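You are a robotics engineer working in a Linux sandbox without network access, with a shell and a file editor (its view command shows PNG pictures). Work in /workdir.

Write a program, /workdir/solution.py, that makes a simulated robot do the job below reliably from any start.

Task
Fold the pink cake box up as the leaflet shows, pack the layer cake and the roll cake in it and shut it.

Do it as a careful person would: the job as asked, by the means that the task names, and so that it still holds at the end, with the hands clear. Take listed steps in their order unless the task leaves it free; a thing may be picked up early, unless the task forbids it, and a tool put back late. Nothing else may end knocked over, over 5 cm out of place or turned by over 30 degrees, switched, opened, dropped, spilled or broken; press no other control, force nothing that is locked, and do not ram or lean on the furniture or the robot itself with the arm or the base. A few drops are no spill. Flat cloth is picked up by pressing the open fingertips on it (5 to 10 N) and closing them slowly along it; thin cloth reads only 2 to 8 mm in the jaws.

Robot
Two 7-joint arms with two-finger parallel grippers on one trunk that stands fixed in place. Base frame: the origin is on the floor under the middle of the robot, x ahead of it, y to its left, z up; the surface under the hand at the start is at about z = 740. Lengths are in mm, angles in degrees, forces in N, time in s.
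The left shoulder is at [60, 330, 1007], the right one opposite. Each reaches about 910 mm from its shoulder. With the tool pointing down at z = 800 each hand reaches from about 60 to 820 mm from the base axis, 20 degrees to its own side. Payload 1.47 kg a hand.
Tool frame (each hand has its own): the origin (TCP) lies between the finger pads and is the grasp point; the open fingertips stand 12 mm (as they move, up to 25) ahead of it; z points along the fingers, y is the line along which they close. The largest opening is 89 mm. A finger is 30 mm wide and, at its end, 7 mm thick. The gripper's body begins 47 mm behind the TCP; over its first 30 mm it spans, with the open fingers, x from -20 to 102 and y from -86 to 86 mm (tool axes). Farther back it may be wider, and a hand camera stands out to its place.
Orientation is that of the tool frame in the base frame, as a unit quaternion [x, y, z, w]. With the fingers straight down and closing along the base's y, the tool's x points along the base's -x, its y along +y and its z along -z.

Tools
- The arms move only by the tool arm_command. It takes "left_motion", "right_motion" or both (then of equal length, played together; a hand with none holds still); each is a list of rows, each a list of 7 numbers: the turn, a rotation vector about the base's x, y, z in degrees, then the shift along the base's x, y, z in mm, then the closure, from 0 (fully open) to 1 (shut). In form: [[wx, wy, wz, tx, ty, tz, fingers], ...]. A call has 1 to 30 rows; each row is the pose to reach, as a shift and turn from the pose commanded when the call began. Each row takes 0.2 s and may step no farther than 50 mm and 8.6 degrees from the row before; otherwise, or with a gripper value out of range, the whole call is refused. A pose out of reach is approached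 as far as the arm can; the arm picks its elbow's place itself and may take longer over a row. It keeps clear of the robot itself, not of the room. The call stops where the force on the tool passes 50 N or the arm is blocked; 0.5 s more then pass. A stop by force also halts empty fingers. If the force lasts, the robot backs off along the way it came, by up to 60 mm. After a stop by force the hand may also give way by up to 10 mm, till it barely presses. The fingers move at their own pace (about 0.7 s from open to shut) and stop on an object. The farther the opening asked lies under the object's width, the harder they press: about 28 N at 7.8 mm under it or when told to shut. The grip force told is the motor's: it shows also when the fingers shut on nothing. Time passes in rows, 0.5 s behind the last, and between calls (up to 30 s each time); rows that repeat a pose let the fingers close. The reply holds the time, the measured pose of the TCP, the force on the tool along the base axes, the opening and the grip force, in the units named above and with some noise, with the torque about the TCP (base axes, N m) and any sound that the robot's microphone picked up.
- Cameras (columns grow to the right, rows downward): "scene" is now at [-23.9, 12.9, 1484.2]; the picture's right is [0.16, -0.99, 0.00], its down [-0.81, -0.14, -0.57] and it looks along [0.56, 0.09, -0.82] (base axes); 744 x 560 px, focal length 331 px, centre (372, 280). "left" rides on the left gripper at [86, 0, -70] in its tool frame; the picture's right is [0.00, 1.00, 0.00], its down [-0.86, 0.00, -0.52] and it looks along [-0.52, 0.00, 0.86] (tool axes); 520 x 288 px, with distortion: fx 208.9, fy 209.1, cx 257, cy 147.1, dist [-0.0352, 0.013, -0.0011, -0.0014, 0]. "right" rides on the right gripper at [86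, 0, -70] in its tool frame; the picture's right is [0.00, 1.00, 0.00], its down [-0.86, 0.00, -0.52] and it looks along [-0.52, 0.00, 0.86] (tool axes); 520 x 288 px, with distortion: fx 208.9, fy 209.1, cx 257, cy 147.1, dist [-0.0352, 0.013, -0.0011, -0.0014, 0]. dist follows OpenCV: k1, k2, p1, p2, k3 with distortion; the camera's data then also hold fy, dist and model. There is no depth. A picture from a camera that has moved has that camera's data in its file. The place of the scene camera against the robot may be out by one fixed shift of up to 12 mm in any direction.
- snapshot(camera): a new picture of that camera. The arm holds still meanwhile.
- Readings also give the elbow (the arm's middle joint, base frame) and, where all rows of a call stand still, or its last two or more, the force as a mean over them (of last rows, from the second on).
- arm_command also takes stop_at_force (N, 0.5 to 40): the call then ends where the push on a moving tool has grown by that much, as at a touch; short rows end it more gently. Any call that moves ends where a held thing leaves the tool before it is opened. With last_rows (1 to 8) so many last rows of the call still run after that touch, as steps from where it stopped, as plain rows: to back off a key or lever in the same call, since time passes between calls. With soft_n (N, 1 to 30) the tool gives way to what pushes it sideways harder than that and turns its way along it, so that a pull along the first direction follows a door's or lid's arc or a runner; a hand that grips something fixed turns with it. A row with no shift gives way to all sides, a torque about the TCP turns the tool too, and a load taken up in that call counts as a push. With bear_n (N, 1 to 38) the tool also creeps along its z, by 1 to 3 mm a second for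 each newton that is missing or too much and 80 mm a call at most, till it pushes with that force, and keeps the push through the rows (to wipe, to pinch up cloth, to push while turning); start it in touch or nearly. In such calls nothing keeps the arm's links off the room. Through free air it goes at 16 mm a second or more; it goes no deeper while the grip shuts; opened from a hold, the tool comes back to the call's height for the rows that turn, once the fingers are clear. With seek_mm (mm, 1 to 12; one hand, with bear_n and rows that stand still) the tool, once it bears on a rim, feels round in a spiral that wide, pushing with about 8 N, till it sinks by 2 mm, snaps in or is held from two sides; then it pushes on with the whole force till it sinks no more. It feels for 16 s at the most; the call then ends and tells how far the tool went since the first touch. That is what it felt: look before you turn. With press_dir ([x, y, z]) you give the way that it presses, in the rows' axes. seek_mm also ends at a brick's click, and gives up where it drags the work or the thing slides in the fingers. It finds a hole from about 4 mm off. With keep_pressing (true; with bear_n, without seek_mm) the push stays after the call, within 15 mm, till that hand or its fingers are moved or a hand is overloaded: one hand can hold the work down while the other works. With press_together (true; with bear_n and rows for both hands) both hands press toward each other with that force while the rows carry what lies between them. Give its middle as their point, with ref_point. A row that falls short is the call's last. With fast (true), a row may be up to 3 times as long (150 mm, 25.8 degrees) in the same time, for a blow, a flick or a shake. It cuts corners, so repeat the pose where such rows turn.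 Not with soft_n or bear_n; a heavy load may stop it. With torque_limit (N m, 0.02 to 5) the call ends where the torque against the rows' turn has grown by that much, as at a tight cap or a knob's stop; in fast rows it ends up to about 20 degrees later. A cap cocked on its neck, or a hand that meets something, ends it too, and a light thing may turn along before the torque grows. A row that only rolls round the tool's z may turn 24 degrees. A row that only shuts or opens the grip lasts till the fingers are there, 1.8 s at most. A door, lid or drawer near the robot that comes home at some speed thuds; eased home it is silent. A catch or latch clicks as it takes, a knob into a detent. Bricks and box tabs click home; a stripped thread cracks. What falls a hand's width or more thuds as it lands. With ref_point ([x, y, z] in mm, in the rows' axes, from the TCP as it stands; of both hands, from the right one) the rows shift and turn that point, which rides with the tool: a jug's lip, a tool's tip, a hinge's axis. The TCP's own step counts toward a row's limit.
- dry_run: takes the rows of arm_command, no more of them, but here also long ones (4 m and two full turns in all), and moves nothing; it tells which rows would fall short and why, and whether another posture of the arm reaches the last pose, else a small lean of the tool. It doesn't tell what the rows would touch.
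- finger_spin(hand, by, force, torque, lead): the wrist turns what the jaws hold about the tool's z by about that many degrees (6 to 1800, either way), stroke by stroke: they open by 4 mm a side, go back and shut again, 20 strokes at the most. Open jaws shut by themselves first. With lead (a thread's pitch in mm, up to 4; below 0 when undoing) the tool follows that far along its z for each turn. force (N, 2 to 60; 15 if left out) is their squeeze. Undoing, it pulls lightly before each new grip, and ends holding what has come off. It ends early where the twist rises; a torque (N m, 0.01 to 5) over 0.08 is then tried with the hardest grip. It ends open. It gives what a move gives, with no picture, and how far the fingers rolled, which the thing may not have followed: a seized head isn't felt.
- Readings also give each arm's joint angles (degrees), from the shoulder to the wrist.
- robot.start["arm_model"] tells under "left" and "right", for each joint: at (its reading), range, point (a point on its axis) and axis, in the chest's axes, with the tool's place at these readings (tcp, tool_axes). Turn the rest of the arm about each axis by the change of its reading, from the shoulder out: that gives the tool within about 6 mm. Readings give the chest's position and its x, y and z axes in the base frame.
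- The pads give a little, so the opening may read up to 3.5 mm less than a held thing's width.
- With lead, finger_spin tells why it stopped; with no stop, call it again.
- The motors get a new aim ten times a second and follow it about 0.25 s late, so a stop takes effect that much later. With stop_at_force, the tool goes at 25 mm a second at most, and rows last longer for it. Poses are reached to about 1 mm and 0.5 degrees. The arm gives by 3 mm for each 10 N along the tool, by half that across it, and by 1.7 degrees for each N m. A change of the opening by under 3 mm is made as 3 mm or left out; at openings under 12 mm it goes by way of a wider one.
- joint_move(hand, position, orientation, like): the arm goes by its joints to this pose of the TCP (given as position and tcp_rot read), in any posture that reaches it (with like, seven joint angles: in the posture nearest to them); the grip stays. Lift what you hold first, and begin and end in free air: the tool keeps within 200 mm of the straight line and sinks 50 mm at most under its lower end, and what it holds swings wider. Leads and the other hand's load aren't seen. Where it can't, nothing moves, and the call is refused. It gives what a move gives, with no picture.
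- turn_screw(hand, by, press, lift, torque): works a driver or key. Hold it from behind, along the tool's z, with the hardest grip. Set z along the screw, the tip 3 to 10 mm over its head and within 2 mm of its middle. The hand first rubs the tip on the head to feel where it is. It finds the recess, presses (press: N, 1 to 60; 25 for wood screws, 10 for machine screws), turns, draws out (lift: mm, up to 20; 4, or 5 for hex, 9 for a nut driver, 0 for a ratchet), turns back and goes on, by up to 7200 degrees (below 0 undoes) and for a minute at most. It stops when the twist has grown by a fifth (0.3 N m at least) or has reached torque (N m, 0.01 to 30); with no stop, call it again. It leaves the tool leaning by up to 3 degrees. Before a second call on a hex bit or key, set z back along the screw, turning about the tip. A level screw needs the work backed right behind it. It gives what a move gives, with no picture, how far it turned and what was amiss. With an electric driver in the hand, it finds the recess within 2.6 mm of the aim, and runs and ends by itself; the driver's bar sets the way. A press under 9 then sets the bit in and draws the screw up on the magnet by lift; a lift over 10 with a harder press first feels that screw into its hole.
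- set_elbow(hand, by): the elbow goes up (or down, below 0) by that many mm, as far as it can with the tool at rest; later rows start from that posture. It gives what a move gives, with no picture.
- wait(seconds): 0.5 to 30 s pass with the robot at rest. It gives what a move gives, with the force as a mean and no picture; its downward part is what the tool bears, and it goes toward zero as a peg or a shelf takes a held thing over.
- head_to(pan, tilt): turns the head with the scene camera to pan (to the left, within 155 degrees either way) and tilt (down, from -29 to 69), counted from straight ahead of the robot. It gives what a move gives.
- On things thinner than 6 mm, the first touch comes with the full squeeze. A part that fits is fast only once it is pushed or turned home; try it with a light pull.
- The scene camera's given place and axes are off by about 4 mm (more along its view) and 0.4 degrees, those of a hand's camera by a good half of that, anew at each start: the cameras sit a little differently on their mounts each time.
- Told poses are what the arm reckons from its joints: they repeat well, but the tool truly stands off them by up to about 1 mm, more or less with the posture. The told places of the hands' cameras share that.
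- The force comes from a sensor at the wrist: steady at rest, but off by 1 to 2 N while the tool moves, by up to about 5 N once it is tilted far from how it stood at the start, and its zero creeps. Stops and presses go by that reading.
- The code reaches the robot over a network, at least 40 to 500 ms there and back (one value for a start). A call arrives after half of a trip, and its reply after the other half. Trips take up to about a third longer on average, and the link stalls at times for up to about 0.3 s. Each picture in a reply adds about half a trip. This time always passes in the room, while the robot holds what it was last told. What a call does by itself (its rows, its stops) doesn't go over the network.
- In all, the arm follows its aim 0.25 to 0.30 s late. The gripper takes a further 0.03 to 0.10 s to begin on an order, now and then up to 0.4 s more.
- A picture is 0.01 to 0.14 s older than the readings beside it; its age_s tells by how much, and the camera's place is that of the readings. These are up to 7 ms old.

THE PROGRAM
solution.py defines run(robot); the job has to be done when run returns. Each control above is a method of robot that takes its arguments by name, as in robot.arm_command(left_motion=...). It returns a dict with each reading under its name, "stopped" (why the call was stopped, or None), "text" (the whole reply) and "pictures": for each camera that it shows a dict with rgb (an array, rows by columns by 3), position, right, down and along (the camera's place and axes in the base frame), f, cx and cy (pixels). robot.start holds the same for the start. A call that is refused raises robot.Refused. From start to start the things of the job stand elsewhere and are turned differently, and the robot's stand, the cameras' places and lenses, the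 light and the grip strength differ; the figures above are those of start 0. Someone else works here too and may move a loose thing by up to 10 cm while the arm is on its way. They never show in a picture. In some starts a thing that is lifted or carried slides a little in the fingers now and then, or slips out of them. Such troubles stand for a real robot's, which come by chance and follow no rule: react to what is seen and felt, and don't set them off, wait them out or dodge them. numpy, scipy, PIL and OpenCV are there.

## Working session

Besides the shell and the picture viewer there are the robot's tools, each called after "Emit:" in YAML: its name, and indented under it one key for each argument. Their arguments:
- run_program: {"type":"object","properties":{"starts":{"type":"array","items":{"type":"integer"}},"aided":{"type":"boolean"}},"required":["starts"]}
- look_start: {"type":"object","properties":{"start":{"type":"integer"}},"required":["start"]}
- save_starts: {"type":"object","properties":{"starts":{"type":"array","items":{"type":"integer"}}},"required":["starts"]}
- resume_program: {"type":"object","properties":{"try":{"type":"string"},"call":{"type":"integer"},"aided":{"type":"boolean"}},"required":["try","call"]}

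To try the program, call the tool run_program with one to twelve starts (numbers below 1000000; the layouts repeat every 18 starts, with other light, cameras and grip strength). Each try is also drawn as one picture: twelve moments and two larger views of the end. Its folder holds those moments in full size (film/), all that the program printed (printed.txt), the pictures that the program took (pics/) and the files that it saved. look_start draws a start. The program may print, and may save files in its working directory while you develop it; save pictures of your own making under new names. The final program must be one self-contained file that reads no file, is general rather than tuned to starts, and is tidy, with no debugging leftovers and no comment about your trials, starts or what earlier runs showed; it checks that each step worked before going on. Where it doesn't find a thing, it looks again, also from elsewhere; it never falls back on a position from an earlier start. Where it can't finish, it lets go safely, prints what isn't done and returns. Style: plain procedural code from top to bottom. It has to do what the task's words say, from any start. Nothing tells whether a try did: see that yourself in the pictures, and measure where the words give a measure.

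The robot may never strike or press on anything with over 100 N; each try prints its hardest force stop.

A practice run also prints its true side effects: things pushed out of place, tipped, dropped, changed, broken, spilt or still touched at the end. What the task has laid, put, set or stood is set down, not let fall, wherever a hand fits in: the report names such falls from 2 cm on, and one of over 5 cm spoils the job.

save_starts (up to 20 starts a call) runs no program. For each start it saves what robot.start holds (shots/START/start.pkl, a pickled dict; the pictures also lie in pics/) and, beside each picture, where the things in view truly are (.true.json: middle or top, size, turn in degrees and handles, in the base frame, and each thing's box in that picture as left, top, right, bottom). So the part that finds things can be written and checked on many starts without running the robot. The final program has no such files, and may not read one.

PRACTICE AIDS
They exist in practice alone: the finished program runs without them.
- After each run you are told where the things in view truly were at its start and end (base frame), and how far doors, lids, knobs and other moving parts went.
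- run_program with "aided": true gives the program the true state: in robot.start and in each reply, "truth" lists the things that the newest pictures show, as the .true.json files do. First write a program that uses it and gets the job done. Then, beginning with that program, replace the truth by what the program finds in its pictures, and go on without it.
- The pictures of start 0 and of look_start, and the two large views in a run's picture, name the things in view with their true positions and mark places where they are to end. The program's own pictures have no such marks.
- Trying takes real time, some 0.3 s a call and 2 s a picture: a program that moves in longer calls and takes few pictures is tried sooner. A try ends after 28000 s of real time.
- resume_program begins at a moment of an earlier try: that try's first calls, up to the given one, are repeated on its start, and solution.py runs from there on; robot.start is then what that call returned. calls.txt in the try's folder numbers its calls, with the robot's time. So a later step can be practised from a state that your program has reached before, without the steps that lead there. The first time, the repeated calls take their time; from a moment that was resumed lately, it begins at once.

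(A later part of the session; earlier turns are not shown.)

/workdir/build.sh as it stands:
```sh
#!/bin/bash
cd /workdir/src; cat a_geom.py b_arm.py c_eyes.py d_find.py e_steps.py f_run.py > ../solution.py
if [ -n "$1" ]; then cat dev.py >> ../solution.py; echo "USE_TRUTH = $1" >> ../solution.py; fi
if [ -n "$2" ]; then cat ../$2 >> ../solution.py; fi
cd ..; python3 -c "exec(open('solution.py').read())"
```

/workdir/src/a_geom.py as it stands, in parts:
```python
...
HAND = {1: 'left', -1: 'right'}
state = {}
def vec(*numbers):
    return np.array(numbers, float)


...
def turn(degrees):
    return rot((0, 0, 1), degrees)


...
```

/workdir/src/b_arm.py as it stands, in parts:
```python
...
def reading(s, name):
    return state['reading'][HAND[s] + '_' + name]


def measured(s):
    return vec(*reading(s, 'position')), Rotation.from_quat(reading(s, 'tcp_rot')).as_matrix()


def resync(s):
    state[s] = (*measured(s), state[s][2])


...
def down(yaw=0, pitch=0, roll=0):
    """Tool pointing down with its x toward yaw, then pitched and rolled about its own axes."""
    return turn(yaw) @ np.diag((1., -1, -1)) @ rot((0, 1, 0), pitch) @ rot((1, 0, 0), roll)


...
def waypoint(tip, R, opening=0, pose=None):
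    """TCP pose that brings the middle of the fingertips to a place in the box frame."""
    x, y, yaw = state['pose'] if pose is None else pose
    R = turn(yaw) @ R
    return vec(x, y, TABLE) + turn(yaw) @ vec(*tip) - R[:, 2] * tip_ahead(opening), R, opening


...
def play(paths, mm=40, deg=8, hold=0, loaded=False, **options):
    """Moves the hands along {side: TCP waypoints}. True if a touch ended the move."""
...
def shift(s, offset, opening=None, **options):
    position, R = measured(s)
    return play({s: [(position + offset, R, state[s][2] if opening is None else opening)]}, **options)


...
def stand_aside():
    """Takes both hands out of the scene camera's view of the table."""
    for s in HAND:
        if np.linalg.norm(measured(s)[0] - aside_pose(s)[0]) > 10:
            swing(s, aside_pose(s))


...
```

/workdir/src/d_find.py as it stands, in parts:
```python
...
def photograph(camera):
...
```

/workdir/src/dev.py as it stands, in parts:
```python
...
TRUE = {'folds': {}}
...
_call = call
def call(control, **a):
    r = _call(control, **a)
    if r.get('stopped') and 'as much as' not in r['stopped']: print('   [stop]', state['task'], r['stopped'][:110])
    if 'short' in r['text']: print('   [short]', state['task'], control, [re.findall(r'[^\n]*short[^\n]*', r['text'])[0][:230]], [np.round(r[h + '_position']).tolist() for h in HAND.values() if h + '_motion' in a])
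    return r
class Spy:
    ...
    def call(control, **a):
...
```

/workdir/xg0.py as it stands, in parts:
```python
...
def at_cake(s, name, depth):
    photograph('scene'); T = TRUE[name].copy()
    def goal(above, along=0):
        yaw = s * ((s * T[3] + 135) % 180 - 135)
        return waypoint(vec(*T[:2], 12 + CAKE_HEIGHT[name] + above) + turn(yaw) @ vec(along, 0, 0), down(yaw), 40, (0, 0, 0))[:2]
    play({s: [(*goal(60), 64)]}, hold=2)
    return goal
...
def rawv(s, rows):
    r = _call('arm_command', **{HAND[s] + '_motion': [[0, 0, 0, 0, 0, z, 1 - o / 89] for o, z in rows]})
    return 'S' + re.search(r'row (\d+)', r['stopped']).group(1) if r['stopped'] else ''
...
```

Emit:
run_program:
  starts: [4,6,11]
  aided: true

```text
start 4: the program ran to its end; ended at 235 s after 140 calls; force stops 0; side effects: layer cake broken; picture: runs/105_start4/film.png
truly, at the start (base frame, mm): pink cake box middle [562.0, -28.0, 741.0], turned -108.0 degrees; layer cake middle [671.0, 388.0, 769.0], turned -150.0 degrees; pink cake box inside top [566.0, -29.0, 742.0], turned -108.0 degrees; roll cake middle [711.0, -298.0, 769.0], turned -155.0 degrees; pink cake box left front ear middle [513.0, 116.0, 741.0], turned to -0.0 degrees (shut 90.0, open 0.0); pink cake box front wall middle [474.0, 1.0, 741.0], turned to 0.0 degrees (shut 90.0, open 0.0); pink cake box left outer wall middle [601.0, 91.0, 741.0], turned to 0.0 degrees (shut 90.0, open 0.0); pink cake box left wall top middle [610.0, 121.0, 741.0], turned to 0.0 degrees (shut 90.0, open 0.0); pink cake box left inner wall middle [620.0, 150.0, 741.0], turned to 0.0 degrees (shut 90.0, open 0.0); pink cake box right front ear middle [438.0, -115.0, 741.0], turned to -0.0 degrees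 (shut 90.0, open 0.0); pink cake box left back ear middle [686.0, 60.0, 741.0], turned to 0.0 degrees (shut 90.0, open 0.0); pink cake box back wall middle [650.0, -57.0, 741.0], turned to -0.0 degrees (shut 90.0, open 0.0); pink cake box right outer wall middle [523.0, -147.0, 741.0], turned to 0.0 degrees (shut 90.0, open 0.0); pink cake box right wall top middle [513.0, -176.0, 741.0], turned to 0.0 degrees (shut 90.0, open 0.0); black work board middle [671.0, 388.0, 746.0], turned -150.0 degrees
truly, at the end (base frame, mm): pink cake box right front ear middle [438.0, -115.0, 741.0], turned to -0.0 degrees (shut 90.0, open 0.0)
truly, parts that move: pink cake box left front ear turns from 90 (shut) to 0 (open) degrees: -0 at the start, -0 to -0 on the way, -0 at the end; pink cake box front wall turns from 90 (shut) to 0 (open) degrees: 0 at the start, 0 to 0 on the way, 0 at the end; pink cake box left outer wall turns from 90 (shut) to 0 (open) degrees: 0 at the start, 0 to 0 on the way, 0 at the end; pink cake box left wall top turns from 90 (shut) to 0 (open) degrees: 0 at the start, 0 to 0 on the way, 0 at the end; pink cake box left inner wall turns from 90 (shut) to 0 (open) degrees: 0 at the start, 0 to 0 on the way, 0 at the end; pink cake box right front ear turns from 90 (shut) to 0 (open) degrees: -0 at the start, -0 to -0 on the way, -0 at the end; pink cake box left back ear turns from 90 (shut) to 0 (open) degrees: 0 at the start, 0 to 0 on the way, 0 at the end; pink cake box back wall turns from 90 (shut) to 0 (open) degrees: -0 at the start, -0 to -0 on the way, -0 at the end
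layer air [0.3] S5!0.3/1.5
roll  air [0.3] 1.4/7.6 1.7/6.6 1.7/7.0 1.7/6.8 1.7/6.9 1.4/7.4 1.7/6.5 1.4/6.8 1.4/7.5 1.7/7.0 1.7/6.3 1.4/6.5 1.4/6.9 1.7/6.0 1.7/6.4 1.4/6.8
The box is folded, packed and shut.

start 6: the program ran to its end; ended at 86 s after 49 calls; force stops 0; side effects: layer cake broken; roll cake broken; picture: runs/105_start6/film.png
truly, at the start (base frame, mm): pink cake box middle [547.0, 90.0, 741.0], turned -106.0 degrees; layer cake middle [638.0, 435.0, 769.0], turned -50.0 degrees; pink cake box inside top [550.0, 88.0, 742.0], turned -106.0 degrees; roll cake middle [618.0, -220.0, 769.0], turned -93.0 degrees; pink cake box right inner wall middle [495.0, -90.0, 741.0], turned to 0.0 degrees (shut 90.0, open 0.0); pink cake box right wall top middle [503.0, -61.0, 741.0], turned to 0.0 degrees (shut 90.0, open 0.0); pink cake box left front ear middle [493.0, 232.0, 741.0], turned to -0.0 degrees (shut 90.0, open 0.0); pink cake box right outer wall middle [512.0, -31.0, 741.0], turned to 0.0 degrees (shut 90.0, open 0.0); pink cake box right front ear middle [425.0, -2.0, 741.0], turned to -0.0 degrees (shut 90.0, open 0.0); pink cake box left inner wall middle [598.0, 269.0, 741.0], turned to 0.0 degrees (shut 90.0, open 0.0); pink cake box left wall top middle [590.0, 240.0, 741.0], turned to 0.0 degrees (shut 90.0, open 0.0); pink cake box left outer wall middle [581.0, 210.0, 741.0], turned to 0.0 degrees (shut 90.0, open 0.0); red work board middle [618.0, -220.0, 746.0], turned -93.0 degrees; pink cake box right back ear middle [600.0, -53.0, 741.0], turned to 0.0 degrees (shut 90.0, open 0.0); black work board middle [638.0, 435.0, 746.0], turned -50.0 degrees; pink cake box front wall middle [458.0, 115.0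, 741.0], turned to 0.0 degrees (shut 90.0, open 0.0)
truly, at the end (base frame, mm): 
truly, parts that move: pink cake box right inner wall turns from 90 (shut) to 0 (open) degrees: 0 at the start, 0 to 0 on the way, 0 at the end; pink cake box right wall top turns from 90 (shut) to 0 (open) degrees: 0 at the start, 0 to 0 on the way, 0 at the end; pink cake box left front ear turns from 90 (shut) to 0 (open) degrees: -0 at the start, -0 to -0 on the way, -0 at the end; pink cake box right outer wall turns from 90 (shut) to 0 (open) degrees: 0 at the start, 0 to 0 on the way, 0 at the end; pink cake box right front ear turns from 90 (shut) to 0 (open) degrees: -0 at the start, -0 to -0 on the way, -0 at the end; pink cake box left inner wall turns from 90 (shut) to 0 (open) degrees: 0 at the start, 0 to 0 on the way, 0 at the end; pink cake box left wall top turns from 90 (shut) to 0 (open) degrees: 0 at the start, 0 to 0 on the way, 0 at the end; pink cake box left outer wall turns from 90 (shut) to 0 (open) degrees: 0 at the start, 0 to 0 on the way, 0 at the end
layer air [0.3] 0.7/5.2 S5!-1.0/2.8
roll  air [0.3] 1.0/6.6 S50.7/0.9
The box is folded, packed and shut.

start 11: the program ran to its end; ended at 60 s after 42 calls; force stops 0; side effects: layer cake broken; roll cake broken; picture: runs/105_start11/film.png
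truly, at the start (base frame, mm): pink cake box middle [448.0, -61.0, 741.0], turned -58.0 degrees; layer cake middle [550.0, 293.0, 769.0], turned 99.0 degrees; pink cake box inside top [451.0, -59.0, 742.0], turned -58.0 degrees; roll cake middle [561.0, -373.0, 769.0], turned 14.0 degrees; pink cake box left back ear middle [461.0, 91.0, 741.0], turned to 0.0 degrees (shut 90.0, open 0.0); pink cake box left lid wing middle [548.0, 131.0, 741.0], turned to 0.0 degrees (shut 90.0, open 0.0); pink cake box left outer wall middle [382.0, 45.0, 741.0], turned to 0.0 degrees (shut 90.0, open 0.0); pink cake box right front ear middle [435.0, -212.0, 741.0], turned to -0.0 degrees (shut 90.0, open 0.0); pink cake box left wall top middle [365.0, 72.0, 741.0], turned to 0.0 degrees (shut 90.0, open 0.0); pink cake box back wall middle [526.0, -12.0, 741.0], turned to -0.0 degrees (shut 90.0, open 0.0); pink cake box left inner wall middle [349.0, 98.0, 741.0], turned to 0.0 degrees (shut 90.0, open 0.0); pink cake box lid middle [604.0, 37.0, 741.0], turned to 0.0 degrees (shut 90.0, open 0.0); pink cake box right inner wall middle [547.0, -219.0, 741.0], turned to 0.0 degrees (shut 90.0, open 0.0); pink cake box right wall top middle [530.0, -193.0, 741.0], turned to 0.0 degrees (shut 90.0, open 0.0); pink cake box right outer wall middle [514.0, -167.0, 741.0], turned to 0.0 degrees (shut 90.0, open 0.0); red work board middle [561.0, -373.0, 746.0], turned 14.0 degrees
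truly, at the end (base frame, mm): pink cake box middle [448.0, -61.0, 741.0], turned -58.0 degrees; pink cake box right front ear middle [435.0, -212.0, 741.0], turned to -0.0 degrees (shut 90.0, open 0.0); pink cake box front wall middle [369.0, -109.0, 741.0], turned to 0.0 degrees (shut 90.0, open 0.0); pink cake box left inner wall middle [349.0, 98.0, 741.0], turned to 0.0 degrees (shut 90.0, open 0.0)
truly, parts that move: pink cake box left back ear turns from 90 (shut) to 0 (open) degrees: 0 at the start, 0 to 0 on the way, 0 at the end; pink cake box left lid wing turns from 90 (shut) to 0 (open) degrees: 0 at the start, 0 to 0 on the way, 0 at the end; pink cake box left outer wall turns from 90 (shut) to 0 (open) degrees: 0 at the start, 0 to 0 on the way, 0 at the end; pink cake box right front ear turns from 90 (shut) to 0 (open) degrees: -0 at the start, -0 to -0 on the way, -0 at the end; pink cake box left wall top turns from 90 (shut) to 0 (open) degrees: 0 at the start, 0 to 0 on the way, 0 at the end; pink cake box back wall turns from 90 (shut) to 0 (open) degrees: -0 at the start, -0 to -0 on the way, -0 at the end; pink cake box left inner wall turns from 90 (shut) to 0 (open) degrees: 0 at the start, 0 to 0 on the way, 0 at the end; pink cake box lid turns from 90 (shut) to 0 (open) degrees: 0 at the start, 0 to 0 on the way, 0 at the end
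layer air [0.2] 1.0/6.8 S5!0.2/1.5
roll  air [0.2] S5!-0.6/0.1
The box is folded, packed and shut.
```

```bash
cd /workdir; cat > xg.py <<'EOF'
exec(open('/workdir/xg0.py').read())
print = builtins.print
def pack_and_shut():
  def both(o, n=1, z=0): _call('arm_command', **{HAND[s] + '_motion': [[0, 0, 0, 0, 0, z, 1 - o / 89]] * n for s in HAND})
  def W(): return '%.0f,%.0f' % (reading(1, 'gripper_width'), reading(-1, 'gripper_width'))
  def F(): return '%.1f,%.1f' % (reading(1, 'gripper_force'), reading(-1, 'gripper_force'))
  a, b, c, d = [], [], [], []
  for k in range(5):
    both(89, 5); both(0, 1, 5); a.append(W() + '/' + F()); both(0, 6); b.append('%.1f/' % reading(1, 'gripper_width') + F()); both(89, 1, -5); c.append(W())
  for o in (6, 3, 1.5): both(20, 3); both(o, 6); d.append('%.1f/' % reading(1, 'gripper_width') + F())
  print('closing', *a); print('shut', *b); print('opening', *c); print('near', *d)
  stand_aside(); call('head_to', pan=150, tilt=-20); photograph('scene'); photograph('left'); photograph('right')
EOF
./build.sh False xg.py
```

```text
(no output)
```

Emit:
run_program:
  starts: [4,6,11,43,1,19,37]
  aided: true

```text
start 4: the program ran to its end; ended at 62 s after 33 calls; force stops 0; side effects: none; picture: runs/106_start4/film.png
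truly, at the start (base frame, mm): pink cake box middle [562.0, -28.0, 741.0], turned -108.0 degrees; layer cake middle [671.0, 388.0, 769.0], turned -150.0 degrees; pink cake box inside top [566.0, -29.0, 742.0], turned -108.0 degrees; roll cake middle [711.0, -298.0, 769.0], turned -155.0 degrees; pink cake box left front ear middle [513.0, 116.0, 741.0], turned to -0.0 degrees (shut 90.0, open 0.0); pink cake box front wall middle [474.0, 1.0, 741.0], turned to 0.0 degrees (shut 90.0, open 0.0); pink cake box left outer wall middle [601.0, 91.0, 741.0], turned to 0.0 degrees (shut 90.0, open 0.0); pink cake box left wall top middle [610.0, 121.0, 741.0], turned to 0.0 degrees (shut 90.0, open 0.0); pink cake box left inner wall middle [620.0, 150.0, 741.0], turned to 0.0 degrees (shut 90.0, open 0.0); pink cake box right front ear middle [438.0, -115.0, 741.0], turned to -0.0 degrees (shut 90.0, open 0.0); pink cake box left back ear middle [686.0, 60.0, 741.0], turned to 0.0 degrees (shut 90.0, open 0.0); pink cake box back wall middle [650.0, -57.0, 741.0], turned to -0.0 degrees (shut 90.0, open 0.0); pink cake box right outer wall middle [523.0, -147.0, 741.0], turned to 0.0 degrees (shut 90.0, open 0.0); pink cake box right wall top middle [513.0, -176.0, 741.0], turned to 0.0 degrees (shut 90.0, open 0.0); black work board middle [671.0, 388.0, 746.0], turned -150.0 degrees
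truly, at the end (base frame, mm): pink cake box right front ear middle [438.0, -115.0, 741.0], turned to -0.0 degrees (shut 90.0, open 0.0)
truly, parts that move: pink cake box left front ear turns from 90 (shut) to 0 (open) degrees: -0 at the start, -0 to -0 on the way, -0 at the end; pink cake box front wall turns from 90 (shut) to 0 (open) degrees: 0 at the start, 0 to 0 on the way, 0 at the end; pink cake box left outer wall turns from 90 (shut) to 0 (open) degrees: 0 at the start, 0 to 0 on the way, 0 at the end; pink cake box left wall top turns from 90 (shut) to 0 (open) degrees: 0 at the start, 0 to 0 on the way, 0 at the end; pink cake box left inner wall turns from 90 (shut) to 0 (open) degrees: 0 at the start, 0 to 0 on the way, 0 at the end; pink cake box right front ear turns from 90 (shut) to 0 (open) degrees: -0 at the start, -0 to -0 on the way, -0 at the end; pink cake box left back ear turns from 90 (shut) to 0 (open) degrees: 0 at the start, 0 to 0 on the way, 0 at the end; pink cake box back wall turns from 90 (shut) to 0 (open) degrees: -0 at the start, -0 to -0 on the way, -0 at the end
closing 0,0/22.4,22.8 0,0/21.5,22.4 0,0/23.0,22.5 0,0/22.5,22.7 0,0/22.7,23.2
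shut 0.0/23.3,22.8 0.0/21.7,22.6 0.0/23.0,23.3 0.0/22.5,22.6 0.0/21.9,22.4
opening 86,87 82,85 89,89 89,89 89,89
near 5.1/0.0,0.0 2.4/0.0,0.1 0.0/20.4,20.5
The box is folded, packed and shut.

start 6: the program ran to its end; ended at 60 s after 33 calls; force stops 0; side effects: none; picture: runs/106_start6/film.png
truly, at the start (base frame, mm): pink cake box middle [547.0, 90.0, 741.0], turned -106.0 degrees; layer cake middle [638.0, 435.0, 769.0], turned -50.0 degrees; pink cake box inside top [550.0, 88.0, 742.0], turned -106.0 degrees; roll cake middle [618.0, -220.0, 769.0], turned -93.0 degrees; pink cake box right inner wall middle [495.0, -90.0, 741.0], turned to 0.0 degrees (shut 90.0, open 0.0); pink cake box right wall top middle [503.0, -61.0, 741.0], turned to 0.0 degrees (shut 90.0, open 0.0); pink cake box left front ear middle [493.0, 232.0, 741.0], turned to -0.0 degrees (shut 90.0, open 0.0); pink cake box right outer wall middle [512.0, -31.0, 741.0], turned to 0.0 degrees (shut 90.0, open 0.0); pink cake box right front ear middle [425.0, -2.0, 741.0], turned to -0.0 degrees (shut 90.0, open 0.0); pink cake box left inner wall middle [598.0, 269.0, 741.0], turned to 0.0 degrees (shut 90.0, open 0.0); pink cake box left wall top middle [590.0, 240.0, 741.0], turned to 0.0 degrees (shut 90.0, open 0.0); pink cake box left outer wall middle [581.0, 210.0, 741.0], turned to 0.0 degrees (shut 90.0, open 0.0); red work board middle [618.0, -220.0, 746.0], turned -93.0 degrees; pink cake box right back ear middle [600.0, -53.0, 741.0], turned to 0.0 degrees (shut 90.0, open 0.0); black work board middle [638.0, 435.0, 746.0], turned -50.0 degrees; pink cake box front wall middle [458.0, 115.0, 741.0], turned to 0.0 degrees (shut 90.0, open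 0.0)
truly, at the end (base frame, mm): 
truly, parts that move: pink cake box right inner wall turns from 90 (shut) to 0 (open) degrees: 0 at the start, 0 to 0 on the way, 0 at the end; pink cake box right wall top turns from 90 (shut) to 0 (open) degrees: 0 at the start, 0 to 0 on the way, 0 at the end; pink cake box left front ear turns from 90 (shut) to 0 (open) degrees: -0 at the start, -0 to -0 on the way, -0 at the end; pink cake box right outer wall turns from 90 (shut) to 0 (open) degrees: 0 at the start, 0 to 0 on the way, 0 at the end; pink cake box right front ear turns from 90 (shut) to 0 (open) degrees: -0 at the start, -0 to -0 on the way, -0 at the end; pink cake box left inner wall turns from 90 (shut) to 0 (open) degrees: 0 at the start, 0 to 0 on the way, 0 at the end; pink cake box left wall top turns from 90 (shut) to 0 (open) degrees: 0 at the start, 0 to 0 on the way, 0 at the end; pink cake box left outer wall turns from 90 (shut) to 0 (open) degrees: 0 at the start, 0 to 0 on the way, 0 at the end
closing 0,0/22.3,19.3 0,0/23.2,22.7 0,0/23.0,22.7 0,0/22.9,22.5 0,0/22.9,19.8
shut 0.0/22.7,19.4 0.0/22.4,22.8 0.0/22.7,22.8 0.0/23.0,22.9 0.0/22.5,19.3
opening 89,89 86,87 89,89 89,89 87,87
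near 5.4/0.1,0.1 3.1/0.1,0.1 0.0/21.2,20.8
The box is folded, packed and shut.

start 11: the program ran to its end; ended at 52 s after 33 calls; force stops 0; side effects: none; picture: runs/106_start11/film.png
truly, at the start (base frame, mm): pink cake box middle [448.0, -61.0, 741.0], turned -58.0 degrees; layer cake middle [550.0, 293.0, 769.0], turned 99.0 degrees; pink cake box inside top [451.0, -59.0, 742.0], turned -58.0 degrees; roll cake middle [561.0, -373.0, 769.0], turned 14.0 degrees; pink cake box left back ear middle [461.0, 91.0, 741.0], turned to 0.0 degrees (shut 90.0, open 0.0); pink cake box left lid wing middle [548.0, 131.0, 741.0], turned to 0.0 degrees (shut 90.0, open 0.0); pink cake box left outer wall middle [382.0, 45.0, 741.0], turned to 0.0 degrees (shut 90.0, open 0.0); pink cake box right front ear middle [435.0, -212.0, 741.0], turned to -0.0 degrees (shut 90.0, open 0.0); pink cake box left wall top middle [365.0, 72.0, 741.0], turned to 0.0 degrees (shut 90.0, open 0.0); pink cake box back wall middle [526.0, -12.0, 741.0], turned to -0.0 degrees (shut 90.0, open 0.0); pink cake box left inner wall middle [349.0, 98.0, 741.0], turned to 0.0 degrees (shut 90.0, open 0.0); pink cake box lid middle [604.0, 37.0, 741.0], turned to 0.0 degrees (shut 90.0, open 0.0); pink cake box right inner wall middle [547.0, -219.0, 741.0], turned to 0.0 degrees (shut 90.0, open 0.0); pink cake box right wall top middle [530.0, -193.0, 741.0], turned to 0.0 degrees (shut 90.0, open 0.0); pink cake box right outer wall middle [514.0, -167.0, 741.0], turned to 0.0 degrees (shut 90.0, open 0.0); red work board middle [561.0, -373.0, 746.0], turned 14.0 degrees
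truly, at the end (base frame, mm): pink cake box middle [448.0, -61.0, 741.0], turned -58.0 degrees; pink cake box right front ear middle [435.0, -212.0, 741.0], turned to -0.0 degrees (shut 90.0, open 0.0); pink cake box front wall middle [369.0, -109.0, 741.0], turned to 0.0 degrees (shut 90.0, open 0.0); pink cake box left inner wall middle [349.0, 98.0, 741.0], turned to 0.0 degrees (shut 90.0, open 0.0)
truly, parts that move: pink cake box left back ear turns from 90 (shut) to 0 (open) degrees: 0 at the start, 0 to 0 on the way, 0 at the end; pink cake box left lid wing turns from 90 (shut) to 0 (open) degrees: 0 at the start, 0 to 0 on the way, 0 at the end; pink cake box left outer wall turns from 90 (shut) to 0 (open) degrees: 0 at the start, 0 to 0 on the way, 0 at the end; pink cake box right front ear turns from 90 (shut) to 0 (open) degrees: -0 at the start, -0 to -0 on the way, -0 at the end; pink cake box left wall top turns from 90 (shut) to 0 (open) degrees: 0 at the start, 0 to 0 on the way, 0 at the end; pink cake box back wall turns from 90 (shut) to 0 (open) degrees: -0 at the start, -0 to -0 on the way, -0 at the end; pink cake box left inner wall turns from 90 (shut) to 0 (open) degrees: 0 at the start, 0 to 0 on the way, 0 at the end; pink cake box lid turns from 90 (shut) to 0 (open) degrees: 0 at the start, 0 to 0 on the way, 0 at the end
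closing 0,0/19.7,22.8 0,0/18.6,22.9 0,0/22.5,19.6 0,0/18.4,16.6 0,0/22.8,23.0
shut 0.0/19.0,23.1 0.0/19.4,22.7 0.0/22.5,19.2 0.0/22.7,22.9 0.0/23.1,22.8
opening 89,89 89,89 89,89 89,89 89,89
near 5.1/0.1,0.1 2.3/0.1,0.0 0.0/20.4,20.8
The box is folded, packed and shut.

start 43: the program ran to its end; ended at 54 s after 33 calls; force stops 0; side effects: none; picture: runs/106_start43/film.png
truly, at the start (base frame, mm): pink cake box middle [517.0, -22.0, 741.0], turned -125.0 degrees; layer cake middle [707.0, 318.0, 769.0], turned -7.0 degrees; pink cake box inside top [521.0, -24.0, 742.0], turned -125.0 degrees; roll cake middle [695.0, -264.0, 771.0], turned -152.0 degrees
truly, at the end (base frame, mm): pink cake box right inner wall middle [411.0, -176.0, 741.0], turned to -0.0 degrees (shut 90.0, open 0.0); pink cake box right wall top middle [428.0, -150.0, 741.0], turned to -0.0 degrees (shut 90.0, open 0.0); pink cake box right outer wall middle [446.0, -125.0, 741.0], turned to 0.1 degrees (shut 90.0, open 0.0)
truly, parts that move: pink cake box right inner wall turns from 90 (shut) to 0 (open) degrees: -0 at the start, -0 to -0 on the way, -0 at the end; pink cake box right wall top turns from 90 (shut) to 0 (open) degrees: -0 at the start, -0 to -0 on the way, -0 at the end; pink cake box right back ear turns from 90 (shut) to 0 (open) degrees: 0 at the start, 0 to 0 on the way, 0 at the end; pink cake box right outer wall turns from 90 (shut) to 0 (open) degrees: 0.1 at the start, 0.1 to 0.1 on the way, 0.1 at the end
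closing 0,0/22.2,22.6 0,0/22.8,23.1 0,0/22.7,22.6 0,0/22.9,19.7 0,0/22.6,23.3
shut 0.0/22.5,22.3 0.0/22.9,22.5 0.0/22.4,22.5 0.0/22.4,20.1 0.0/22.5,22.7
opening 89,89 89,89 88,88 87,88 89,89
near 5.7/0.2,0.1 3.6/0.1,0.1 0.0/23.2,21.7
The box is folded, packed and shut.

start 1: the program ran to its end; ended at 55 s after 33 calls; force stops 0; side effects: none; picture: runs/106_start1/film.png
truly, at the start (base frame, mm): pink cake box middle [550.0, -13.0, 741.0], turned -92.0 degrees; layer cake middle [731.0, 365.0, 769.0], turned -19.0 degrees; pink cake box inside top [554.0, -13.0, 742.0], turned -92.0 degrees; roll cake middle [679.0, -310.0, 769.0], turned -159.0 degrees
truly, at the end (base frame, mm): 
truly, parts that move: pink cake box left front ear turns from 90 (shut) to 0 (open) degrees: -0 at the start, -0 to -0 on the way, -0 at the end; pink cake box left inner wall turns from 90 (shut) to 0 (open) degrees: 0 at the start, 0 to 0 on the way, 0 at the end; pink cake box right inner wall turns from 90 (shut) to 0 (open) degrees: 0 at the start, 0 to 0 on the way, 0 at the end; pink cake box right front ear turns from 90 (shut) to 0 (open) degrees: -0 at the start, -0 to -0 on the way, -0 at the end; pink cake box right wall top turns from 90 (shut) to 0 (open) degrees: 0 at the start, 0 to 0 on the way, 0 at the end
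closing 0,0/22.5,18.0 0,0/22.7,22.6 0,0/23.0,22.8 0,0/23.0,22.5 0,0/22.7,22.9
shut 0.0/22.9,18.6 0.0/22.2,22.9 0.0/22.7,23.3 0.0/23.0,22.6 0.0/22.9,22.9
opening 89,89 89,89 89,89 89,89 89,89
near 5.6/0.1,0.1 3.2/0.1,0.1 0.0/20.9,21.6
The box is folded, packed and shut.

start 19: the program ran to its end; ended at 58 s after 33 calls; force stops 0; side effects: none; picture: runs/106_start19/film.png
truly, at the start (base frame, mm): pink cake box middle [550.0, -13.0, 741.0], turned -92.0 degrees; layer cake middle [731.0, 365.0, 769.0], turned -19.0 degrees; pink cake box inside top [554.0, -13.0, 742.0], turned -92.0 degrees; roll cake middle [679.0, -310.0, 769.0], turned -159.0 degrees
truly, at the end (base frame, mm): 
truly, parts that move: pink cake box left front ear turns from 90 (shut) to 0 (open) degrees: -0 at the start, -0 to -0 on the way, -0 at the end; pink cake box left inner wall turns from 90 (shut) to 0 (open) degrees: 0 at the start, 0 to 0 on the way, 0 at the end; pink cake box right inner wall turns from 90 (shut) to 0 (open) degrees: 0 at the start, 0 to 0 on the way, 0 at the end; pink cake box right front ear turns from 90 (shut) to 0 (open) degrees: -0 at the start, -0 to -0 on the way, -0 at the end; pink cake box right wall top turns from 90 (shut) to 0 (open) degrees: 0 at the start, 0 to 0 on the way, 0 at the end
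closing 0,0/17.4,17.9 0,0/19.5,15.5 0,0/19.0,19.4 0,0/19.1,17.9 6,5/3.3,3.1
shut 0.0/16.7,18.2 0.0/19.7,15.4 0.0/19.3,19.3 0.0/19.8,17.7 0.0/16.6,19.2
opening 89,89 89,88 89,89 89,89 89,89
near 5.7/0.0,0.2 3.0/0.1,0.1 0.0/18.8,20.3
The box is folded, packed and shut.

start 37: the program ran to its end; ended at 59 s after 33 calls; force stops 0; side effects: none; picture: runs/106_start37/film.png
truly, at the start (base frame, mm): pink cake box middle [550.0, -13.0, 741.0], turned -92.0 degrees; layer cake middle [731.0, 365.0, 769.0], turned -19.0 degrees; pink cake box inside top [554.0, -13.0, 742.0], turned -92.0 degrees; roll cake middle [679.0, -310.0, 769.0], turned -159.0 degrees; red work board middle [679.0, -310.0, 746.0], turned -159.0 degrees; pink cake box right inner wall middle [542.0, -200.0, 741.0], turned to 0.0 degrees (shut 90.0, open 0.0); pink cake box right wall top middle [544.0, -169.0, 741.0], turned to 0.0 degrees (shut 90.0, open 0.0); pink cake box right outer wall middle [545.0, -138.0, 741.0], turned to 0.0 degrees (shut 90.0, open 0.0); pink cake box right back ear middle [636.0, -138.0, 741.0], turned to 0.0 degrees (shut 90.0, open 0.0); pink cake box right front ear middle [454.0, -131.0, 741.0], turned to -0.0 degrees (shut 90.0, open 0.0); pink cake box right lid wing middle [732.0, -129.0, 741.0], turned to 0.0 degrees (shut 90.0, open 0.0); pink cake box back wall middle [642.0, -16.0, 741.0], turned to -0.0 degrees (shut 90.0, open 0.0); pink cake box front wall middle [458.0, -9.0, 741.0], turned to 0.0 degrees (shut 90.0, open 0.0); pink cake box lid middle [734.0, -20.0, 741.0], turned to 0.0 degrees (shut 90.0, open 0.0); pink cake box tuck flap middle [822.0, -24.0, 741.0], turned to -0.0 degrees (shut 90.0, open 0.0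)
truly, at the end (base frame, mm): 
truly, parts that move: pink cake box right inner wall turns from 90 (shut) to 0 (open) degrees: 0 at the start, 0 to 0 on the way, 0 at the end; pink cake box right wall top turns from 90 (shut) to 0 (open) degrees: 0 at the start, 0 to 0 on the way, 0 at the end; pink cake box right outer wall turns from 90 (shut) to 0 (open) degrees: 0 at the start, 0 to 0 on the way, 0 at the end; pink cake box right back ear turns from 90 (shut) to 0 (open) degrees: 0 at the start, 0 to 0 on the way, 0 at the end; pink cake box right front ear turns from 90 (shut) to 0 (open) degrees: -0 at the start, -0 to -0 on the way, -0 at the end; pink cake box right lid wing turns from 90 (shut) to 0 (open) degrees: 0 at the start, 0 to 0 on the way, 0 at the end; pink cake box back wall turns from 90 (shut) to 0 (open) degrees: -0 at the start, -0 to -0 on the way, -0 at the end; pink cake box front wall turns from 90 (shut) to 0 (open) degrees: 0 at the start, 0 to 0 on the way, 0 at the end
closing 0,0/19.7,20.3 0,0/22.2,22.5 0,0/23.0,19.7 0,0/20.2,19.2 0,0/22.4,22.7
shut 0.0/19.0,20.5 0.0/22.9,22.7 0.0/22.1,19.7 0.0/19.7,19.9 0.0/22.7,22.5
opening 89,89 89,89 89,89 89,89 89,89
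near 5.3/0.0,0.0 2.0/0.0,0.0 0.0/22.0,21.2
The box is folded, packed and shut.
```

```bash
cd /workdir; cat > xg.py <<'EOF'
exec(open('/workdir/xg0.py').read())
print = builtins.print
def pack_and_shut():
  photograph('scene'); state['pose'] = TRUE['pose'].copy(); w = 35.0
  for s in HAND:
    x, y = state['pose'][:2]; P = vec(x - 40, s * 330, 0) if abs(s * 330 - y) > 300 else vec(x - 100, y + s * 320, 0)
    R = down(0); goal = lambda h, o: waypoint(P + (0, 0, h), R, o, (0, 0, 0))
    play({s: [goal(100, 50), goal(14, 50)]}); play({s: [goal(-6, 50)]}, stop_at_force=3); p0 = measured(s)[0]
    for depth in (1.0, 2.5, 4.5):
      out = []
      for n in range(6):
        play({s: [(p0 + (0, 0, 5), R, 50)]}, hold=2); play({s: [(p0 - (0, 0, depth), R, 50)]}, hold=1)
        S = rawv(s, [(w, 0)] * 5); state[s] = (*state[s][:2], w); rawv(s, [(w, 0)])
        out.append('%s%.1f/%.1f' % (S, reading(s, 'gripper_width') - w, reading(s, 'gripper_force')))
      print(s, 'Fz %.0f' % reading(s, 'force')[2], *out)
    play({s: [(p0 + (0, 0, 100), R, 50)]})
  stand_aside(); call('head_to', pan=150, tilt=-20); photograph('scene'); photograph('left'); photograph('right')
EOF
./build.sh False xg.py
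```

```text
(no output)
```

Emit:
run_program:
  starts: [6,11,43,1]
  aided: true

```text
start 6: the program ran to its end; ended at 102 s after 63 calls; force stops 1, the hardest at 50 N; side effects: none; picture: runs/107_start6/film.png
truly, at the start (base frame, mm): pink cake box middle [547.0, 90.0, 741.0], turned -106.0 degrees; layer cake middle [638.0, 435.0, 769.0], turned -50.0 degrees; pink cake box inside top [550.0, 88.0, 742.0], turned -106.0 degrees; roll cake middle [618.0, -220.0, 769.0], turned -93.0 degrees; pink cake box right inner wall middle [495.0, -90.0, 741.0], turned to 0.0 degrees (shut 90.0, open 0.0); pink cake box right wall top middle [503.0, -61.0, 741.0], turned to 0.0 degrees (shut 90.0, open 0.0); pink cake box left front ear middle [493.0, 232.0, 741.0], turned to -0.0 degrees (shut 90.0, open 0.0); pink cake box right outer wall middle [512.0, -31.0, 741.0], turned to 0.0 degrees (shut 90.0, open 0.0); pink cake box right front ear middle [425.0, -2.0, 741.0], turned to -0.0 degrees (shut 90.0, open 0.0); pink cake box left inner wall middle [598.0, 269.0, 741.0], turned to 0.0 degrees (shut 90.0, open 0.0); pink cake box left wall top middle [590.0, 240.0, 741.0], turned to 0.0 degrees (shut 90.0, open 0.0); pink cake box left outer wall middle [581.0, 210.0, 741.0], turned to 0.0 degrees (shut 90.0, open 0.0); red work board middle [618.0, -220.0, 746.0], turned -93.0 degrees; pink cake box right back ear middle [600.0, -53.0, 741.0], turned to 0.0 degrees (shut 90.0, open 0.0); black work board middle [638.0, 435.0, 746.0], turned -50.0 degrees; pink cake box front wall middle [458.0, 115.0, 741.0], turned to 0.0 degrees (shut 90.0, open 0.0)
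truly, at the end (base frame, mm): pink cake box middle [547.0, 90.0, 741.0], turned -106.0 degrees; layer cake middle [638.0, 435.0, 769.0], turned -50.0 degrees; pink cake box inside top [550.0, 88.0, 742.0], turned -106.0 degrees; roll cake middle [618.0, -220.0, 769.0], turned -93.0 degrees; pink cake box left front ear middle [493.0, 232.0, 741.0], turned to -0.0 degrees (shut 90.0, open 0.0); black work board middle [638.0, 435.0, 746.0], turned -50.0 degrees; pink cake box left inner wall middle [598.0, 269.0, 741.0], turned to 0.0 degrees (shut 90.0, open 0.0); pink cake box left wall top middle [590.0, 240.0, 741.0], turned to 0.0 degrees (shut 90.0, open 0.0); pink cake box left outer wall middle [581.0, 210.0, 741.0], turned to 0.0 degrees (shut 90.0, open 0.0); pink cake box front wall middle [458.0, 115.0, 741.0], turned to 0.0 degrees (shut 90.0, open 0.0)
truly, parts that move: pink cake box right inner wall turns from 90 (shut) to 0 (open) degrees: 0 at the start, 0 to 0 on the way, 0 at the end; pink cake box right wall top turns from 90 (shut) to 0 (open) degrees: 0 at the start, 0 to 0 on the way, 0 at the end; pink cake box left front ear turns from 90 (shut) to 0 (open) degrees: -0 at the start, -0 to -0 on the way, -0 at the end; pink cake box right outer wall turns from 90 (shut) to 0 (open) degrees: 0 at the start, 0 to 0 on the way, 0 at the end; pink cake box right front ear turns from 90 (shut) to 0 (open) degrees: -0 at the start, -0 to -0 on the way, -0 at the end; pink cake box left inner wall turns from 90 (shut) to 0 (open) degrees: 0 at the start, 0 to 0 on the way, 0 at the end; pink cake box left wall top turns from 90 (shut) to 0 (open) degrees: 0 at the start, 0 to 0 on the way, 0 at the end; pink cake box left outer wall turns from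 90 (shut) to 0 (open) degrees: 0 at the start, 0 to 0 on the way, 0 at the end
1 Fz 7 0.4/0.5 -0.3/0.1 -0.3/0.0 0.4/0.6 -0.7/0.0 0.4/1.3
1 Fz 10 0.7/1.3 -0.3/0.6 0.4/0.4 -0.3/0.7 0.4/0.9 -2.7/3.4
   [stop] find the things stopped in row 2 (left hand): the force on the tool passed its limit at 50 N (the readings are from after the 
Not done: could not find the things (stopped in row 2 (left hand): the force on the tool passed its limit at 50 N (the readings are from after the stop); the commanded pose is now the measured one); the steps after it are left undone.

start 11: the program ran to its end; ended at 59 s after 43 calls; force stops 1, the hardest at 50 N; side effects: none; picture: runs/107_start11/film.png
truly, at the start (base frame, mm): pink cake box middle [448.0, -61.0, 741.0], turned -58.0 degrees; layer cake middle [550.0, 293.0, 769.0], turned 99.0 degrees; pink cake box inside top [451.0, -59.0, 742.0], turned -58.0 degrees; roll cake middle [561.0, -373.0, 769.0], turned 14.0 degrees; pink cake box left back ear middle [461.0, 91.0, 741.0], turned to 0.0 degrees (shut 90.0, open 0.0); pink cake box left lid wing middle [548.0, 131.0, 741.0], turned to 0.0 degrees (shut 90.0, open 0.0); pink cake box left outer wall middle [382.0, 45.0, 741.0], turned to 0.0 degrees (shut 90.0, open 0.0); pink cake box right front ear middle [435.0, -212.0, 741.0], turned to -0.0 degrees (shut 90.0, open 0.0); pink cake box left wall top middle [365.0, 72.0, 741.0], turned to 0.0 degrees (shut 90.0, open 0.0); pink cake box back wall middle [526.0, -12.0, 741.0], turned to -0.0 degrees (shut 90.0, open 0.0); pink cake box left inner wall middle [349.0, 98.0, 741.0], turned to 0.0 degrees (shut 90.0, open 0.0); pink cake box lid middle [604.0, 37.0, 741.0], turned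 to 0.0 degrees (shut 90.0, open 0.0); pink cake box right inner wall middle [547.0, -219.0, 741.0], turned to 0.0 degrees (shut 90.0, open 0.0); pink cake box right wall top middle [530.0, -193.0, 741.0], turned to 0.0 degrees (shut 90.0, open 0.0); pink cake box right outer wall middle [514.0, -167.0, 741.0], turned to 0.0 degrees (shut 90.0, open 0.0); red work board middle [561.0, -373.0, 746.0], turned 14.0 degrees
truly, at the end (base frame, mm): pink cake box middle [448.0, -61.0, 741.0], turned -58.0 degrees; layer cake middle [550.0, 293.0, 769.0], turned 99.0 degrees; pink cake box inside top [451.0, -59.0, 742.0], turned -58.0 degrees; roll cake middle [561.0, -373.0, 769.0], turned 14.0 degrees; red work board middle [561.0, -373.0, 746.0], turned 14.0 degrees; pink cake box right front ear middle [435.0, -212.0, 741.0], turned to -0.0 degrees (shut 90.0, open 0.0); black work board middle [550.0, 293.0, 746.0], turned 99.0 degrees; pink cake box right inner wall middle [547.0, -219.0, 741.0], turned to 0.0 degrees (shut 90.0, open 0.0); pink cake box right wall top middle [530.0, -193.0, 741.0], turned to 0.0 degrees (shut 90.0, open 0.0); pink cake box front wall middle [369.0, -109.0, 741.0], turned to 0.0 degrees (shut 90.0, open 0.0); pink cake box right outer wall middle [514.0, -167.0, 741.0], turned to 0.0 degrees (shut 90.0, open 0.0); pink cake box left inner wall middle [349.0, 98.0, 741.0], turned to 0.0 degrees (shut 90.0, open 0.0)
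truly, parts that move: pink cake box left back ear turns from 90 (shut) to 0 (open) degrees: 0 at the start, 0 to 0 on the way, 0 at the end; pink cake box left lid wing turns from 90 (shut) to 0 (open) degrees: 0 at the start, 0 to 0 on the way, 0 at the end; pink cake box left outer wall turns from 90 (shut) to 0 (open) degrees: 0 at the start, 0 to 0 on the way, 0 at the end; pink cake box right front ear turns from 90 (shut) to 0 (open) degrees: -0 at the start, -0 to -0 on the way, -0 at the end; pink cake box left wall top turns from 90 (shut) to 0 (open) degrees: 0 at the start, 0 to 0 on the way, 0 at the end; pink cake box back wall turns from 90 (shut) to 0 (open) degrees: -0 at the start, -0 to -0 on the way, -0 at the end; pink cake box left inner wall turns from 90 (shut) to 0 (open) degrees: 0 at the start, 0 to 0 on the way, 0 at the end; pink cake box lid turns from 90 (shut) to 0 (open) degrees: 0 at the start, 0 to 0 on the way, 0 at the end
1 Fz 7 -0.7/0.1 0.5/1.5 -0.7/0.3 -0.3/1.1 -0.3/0.0 -0.3/0.1
   [stop] find the things stopped in row 2 (left hand): the force on the tool passed its limit at 50 N (the readings are from after the 
Not done: could not find the things (stopped in row 2 (left hand): the force on the tool passed its limit at 50 N (the readings are from after the stop); the commanded pose is now the measured one); the steps after it are left undone.

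start 43: the program ran to its end; ended at 90 s after 63 calls; force stops 1, the hardest at 50 N; side effects: none; picture: runs/107_start43/film.png
truly, at the start (base frame, mm): pink cake box middle [517.0, -22.0, 741.0], turned -125.0 degrees; layer cake middle [707.0, 318.0, 769.0], turned -7.0 degrees; pink cake box inside top [521.0, -24.0, 742.0], turned -125.0 degrees; roll cake middle [695.0, -264.0, 771.0], turned -152.0 degrees
truly, at the end (base frame, mm): pink cake box middle [517.0, -22.0, 741.0], turned -125.0 degrees; layer cake middle [707.0, 318.0, 769.0], turned -7.0 degrees; pink cake box inside top [521.0, -24.0, 742.0], turned -125.0 degrees; roll cake middle [695.0, -264.0, 771.0], turned -152.0 degrees; pink cake box right inner wall middle [411.0, -176.0, 741.0], turned to -0.0 degrees (shut 90.0, open 0.0); pink cake box right wall top middle [428.0, -150.0, 741.0], turned to -0.0 degrees (shut 90.0, open 0.0); pink cake box right back ear middle [523.0, -174.0, 741.0], turned to 0.0 degrees (shut 90.0, open 0.0); pink cake box right outer wall middle [446.0, -125.0, 741.0], turned to 0.1 degrees (shut 90.0, open 0.0)
truly, parts that move: pink cake box right inner wall turns from 90 (shut) to 0 (open) degrees: -0 at the start, -0 to -0 on the way, -0 at the end; pink cake box right wall top turns from 90 (shut) to 0 (open) degrees: -0 at the start, -0 to -0 on the way, -0 at the end; pink cake box right back ear turns from 90 (shut) to 0 (open) degrees: 0 at the start, 0 to 0 on the way, 0 at the end; pink cake box right outer wall turns from 90 (shut) to 0 (open) degrees: 0.1 at the start, 0.1 to 0.1 on the way, 0.1 at the end; pink cake box left front ear turns from 90 (shut) to 0 (open) degrees: -0 at the start, -0 to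 -0 on the way, -0 at the end; pink cake box left inner wall turns from 90 (shut) to 0 (open) degrees: -0 at the start, -0 to -0 on the way, -0 at the end; pink cake box left wall top turns from 90 (shut) to 0 (open) degrees: -0 at the start, -0 to -0 on the way, -0 at the end; pink cake box left outer wall turns from 90 (shut) to 0 (open) degrees: -0 at the start, -0 to -0 on the way, -0 at the end
1 Fz 6 0.7/1.7 0.7/1.1 0.3/1.0 0.3/0.1 0.7/0.3 0.3/0.1
1 Fz 10 0.7/1.1 0.3/1.5 0.3/0.5 0.7/2.3 0.7/1.6 0.7/2.2
   [stop] find the things stopped in row 2 (left hand): the force on the tool passed its limit at 50 N (the readings are from after the 
Not done: could not find the things (stopped in row 2 (left hand): the force on the tool passed its limit at 50 N (the readings are from after the stop); the commanded pose is now the measured one); the steps after it are left undone.

start 1: the program ran to its end; ended at 220 s after 160 calls; force stops 0; side effects: none; picture: runs/107_start1/film.png
truly, at the start (base frame, mm): pink cake box middle [550.0, -13.0, 741.0], turned -92.0 degrees; layer cake middle [731.0, 365.0, 769.0], turned -19.0 degrees; pink cake box inside top [554.0, -13.0, 742.0], turned -92.0 degrees; roll cake middle [679.0, -310.0, 769.0], turned -159.0 degrees
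truly, at the end (base frame, mm): 
truly, parts that move: pink cake box left front ear turns from 90 (shut) to 0 (open) degrees: -0 at the start, -0 to -0 on the way, -0 at the end; pink cake box left inner wall turns from 90 (shut) to 0 (open) degrees: 0 at the start, 0 to 0 on the way, 0 at the end; pink cake box right inner wall turns from 90 (shut) to 0 (open) degrees: 0 at the start, 0 to 0 on the way, 0 at the end; pink cake box right front ear turns from 90 (shut) to 0 (open) degrees: -0 at the start, -0 to -0 on the way, -0 at the end; pink cake box right wall top turns from 90 (shut) to 0 (open) degrees: 0 at the start, 0 to 0 on the way, 0 at the end; pink cake box left wall top turns from 90 (shut) to 0 (open) degrees: 0 at the start, 0 to 0 on the way, 0 at the end; pink cake box left outer wall turns from 90 (shut) to 0 (open) degrees: 0 at the start, 0 to 0 on the way, 0 at the end; pink cake box left back ear turns from 90 (shut) to 0 (open) degrees: 0 at the start, 0 to 0 on the way, 0 at the end
1 Fz 6 0.2/1.0 0.2/0.0 0.5/1.2 0.5/0.0 0.2/0.0 -0.3/0.1
1 Fz 8 -0.3/0.7 0.2/2.3 0.5/1.9 0.5/1.9 0.2/1.6 -0.3/0.1
1 Fz 2 S1-0.3/0.1 -0.3/0.1 -0.3/0.0 -0.3/0.2 -0.3/0.1 -0.3/0.1
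-1 Fz 6 -0.3/0.0 0.2/1.9 0.5/1.9 0.5/1.8 -0.6/0.2 0.2/0.1
-1 Fz 3 0.2/1.3 0.2/0.7 S50.2/0.1 0.2/0.2 0.2/0.0 0.2/0.1
-1 Fz 7 0.2/0.7 0.2/1.5 0.2/1.4 -0.3/0.0 0.5/1.4 -1.1/1.3
The box is folded, packed and shut.
```

```bash
cd /workdir; cat > xg.py <<'EOF'
exec(open('/workdir/xg0.py').read())
print = builtins.print
def cake_true(name):
    t = state['reading']['truth']; t = t.get('things', t) if isinstance(t, dict) else t
    return next(x for x in t if x['name'] == name)
WAYS = dict(centred=(0, 0, 50), off3=(3, 0, 50), near=(0, 0, 43), far=(0, 0, 75), yaw6=(0, 6, 52), off9=(9, 0, 64))
def pack_and_shut():
  for s, name, w, depth in ((1, 'layer cake', 37.6, 25), (-1, 'roll cake', 37.6, 23)):
    goal = at_cake(s, name, depth); out = {k: '' for k in WAYS}; p, R = goal(-depth); play({s: [(p, R, 64)]}, hold=2, mm=25)
    rawv(s, [(41, 0)] * 3)
    for n in range(9):
      for k, (off, yaw, frm) in WAYS.items():
        sign = 1 if n % 2 else -1
        play({s: [(p, R, frm)]}, hold=1)
        p = p + sign * off * R[:, 1]; R = turn(sign * yaw) @ R
        if off or yaw: play({s: [(p, R, frm)]}, hold=1)
        S = rawv(s, [(w, 0)] * 7); resync(s); F = reading(s, 'gripper_force')
        out[k] += 'S' if S else 'o' if reading(s, 'gripper_width') < w - 0.6 else '.'
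    print(name[:5], ' '.join('%s %s' % kv for kv in out.items()), 'F %.1f' % F)
    rawv(s, [(56, 0)]); resync(s); shift(s, vec(0, 0, 80), 56)
  stand_aside(); call('head_to', pan=150, tilt=-20); photograph('scene'); photograph('left'); photograph('right')
EOF
./build.sh False xg.py
```

```text
(no output)
```

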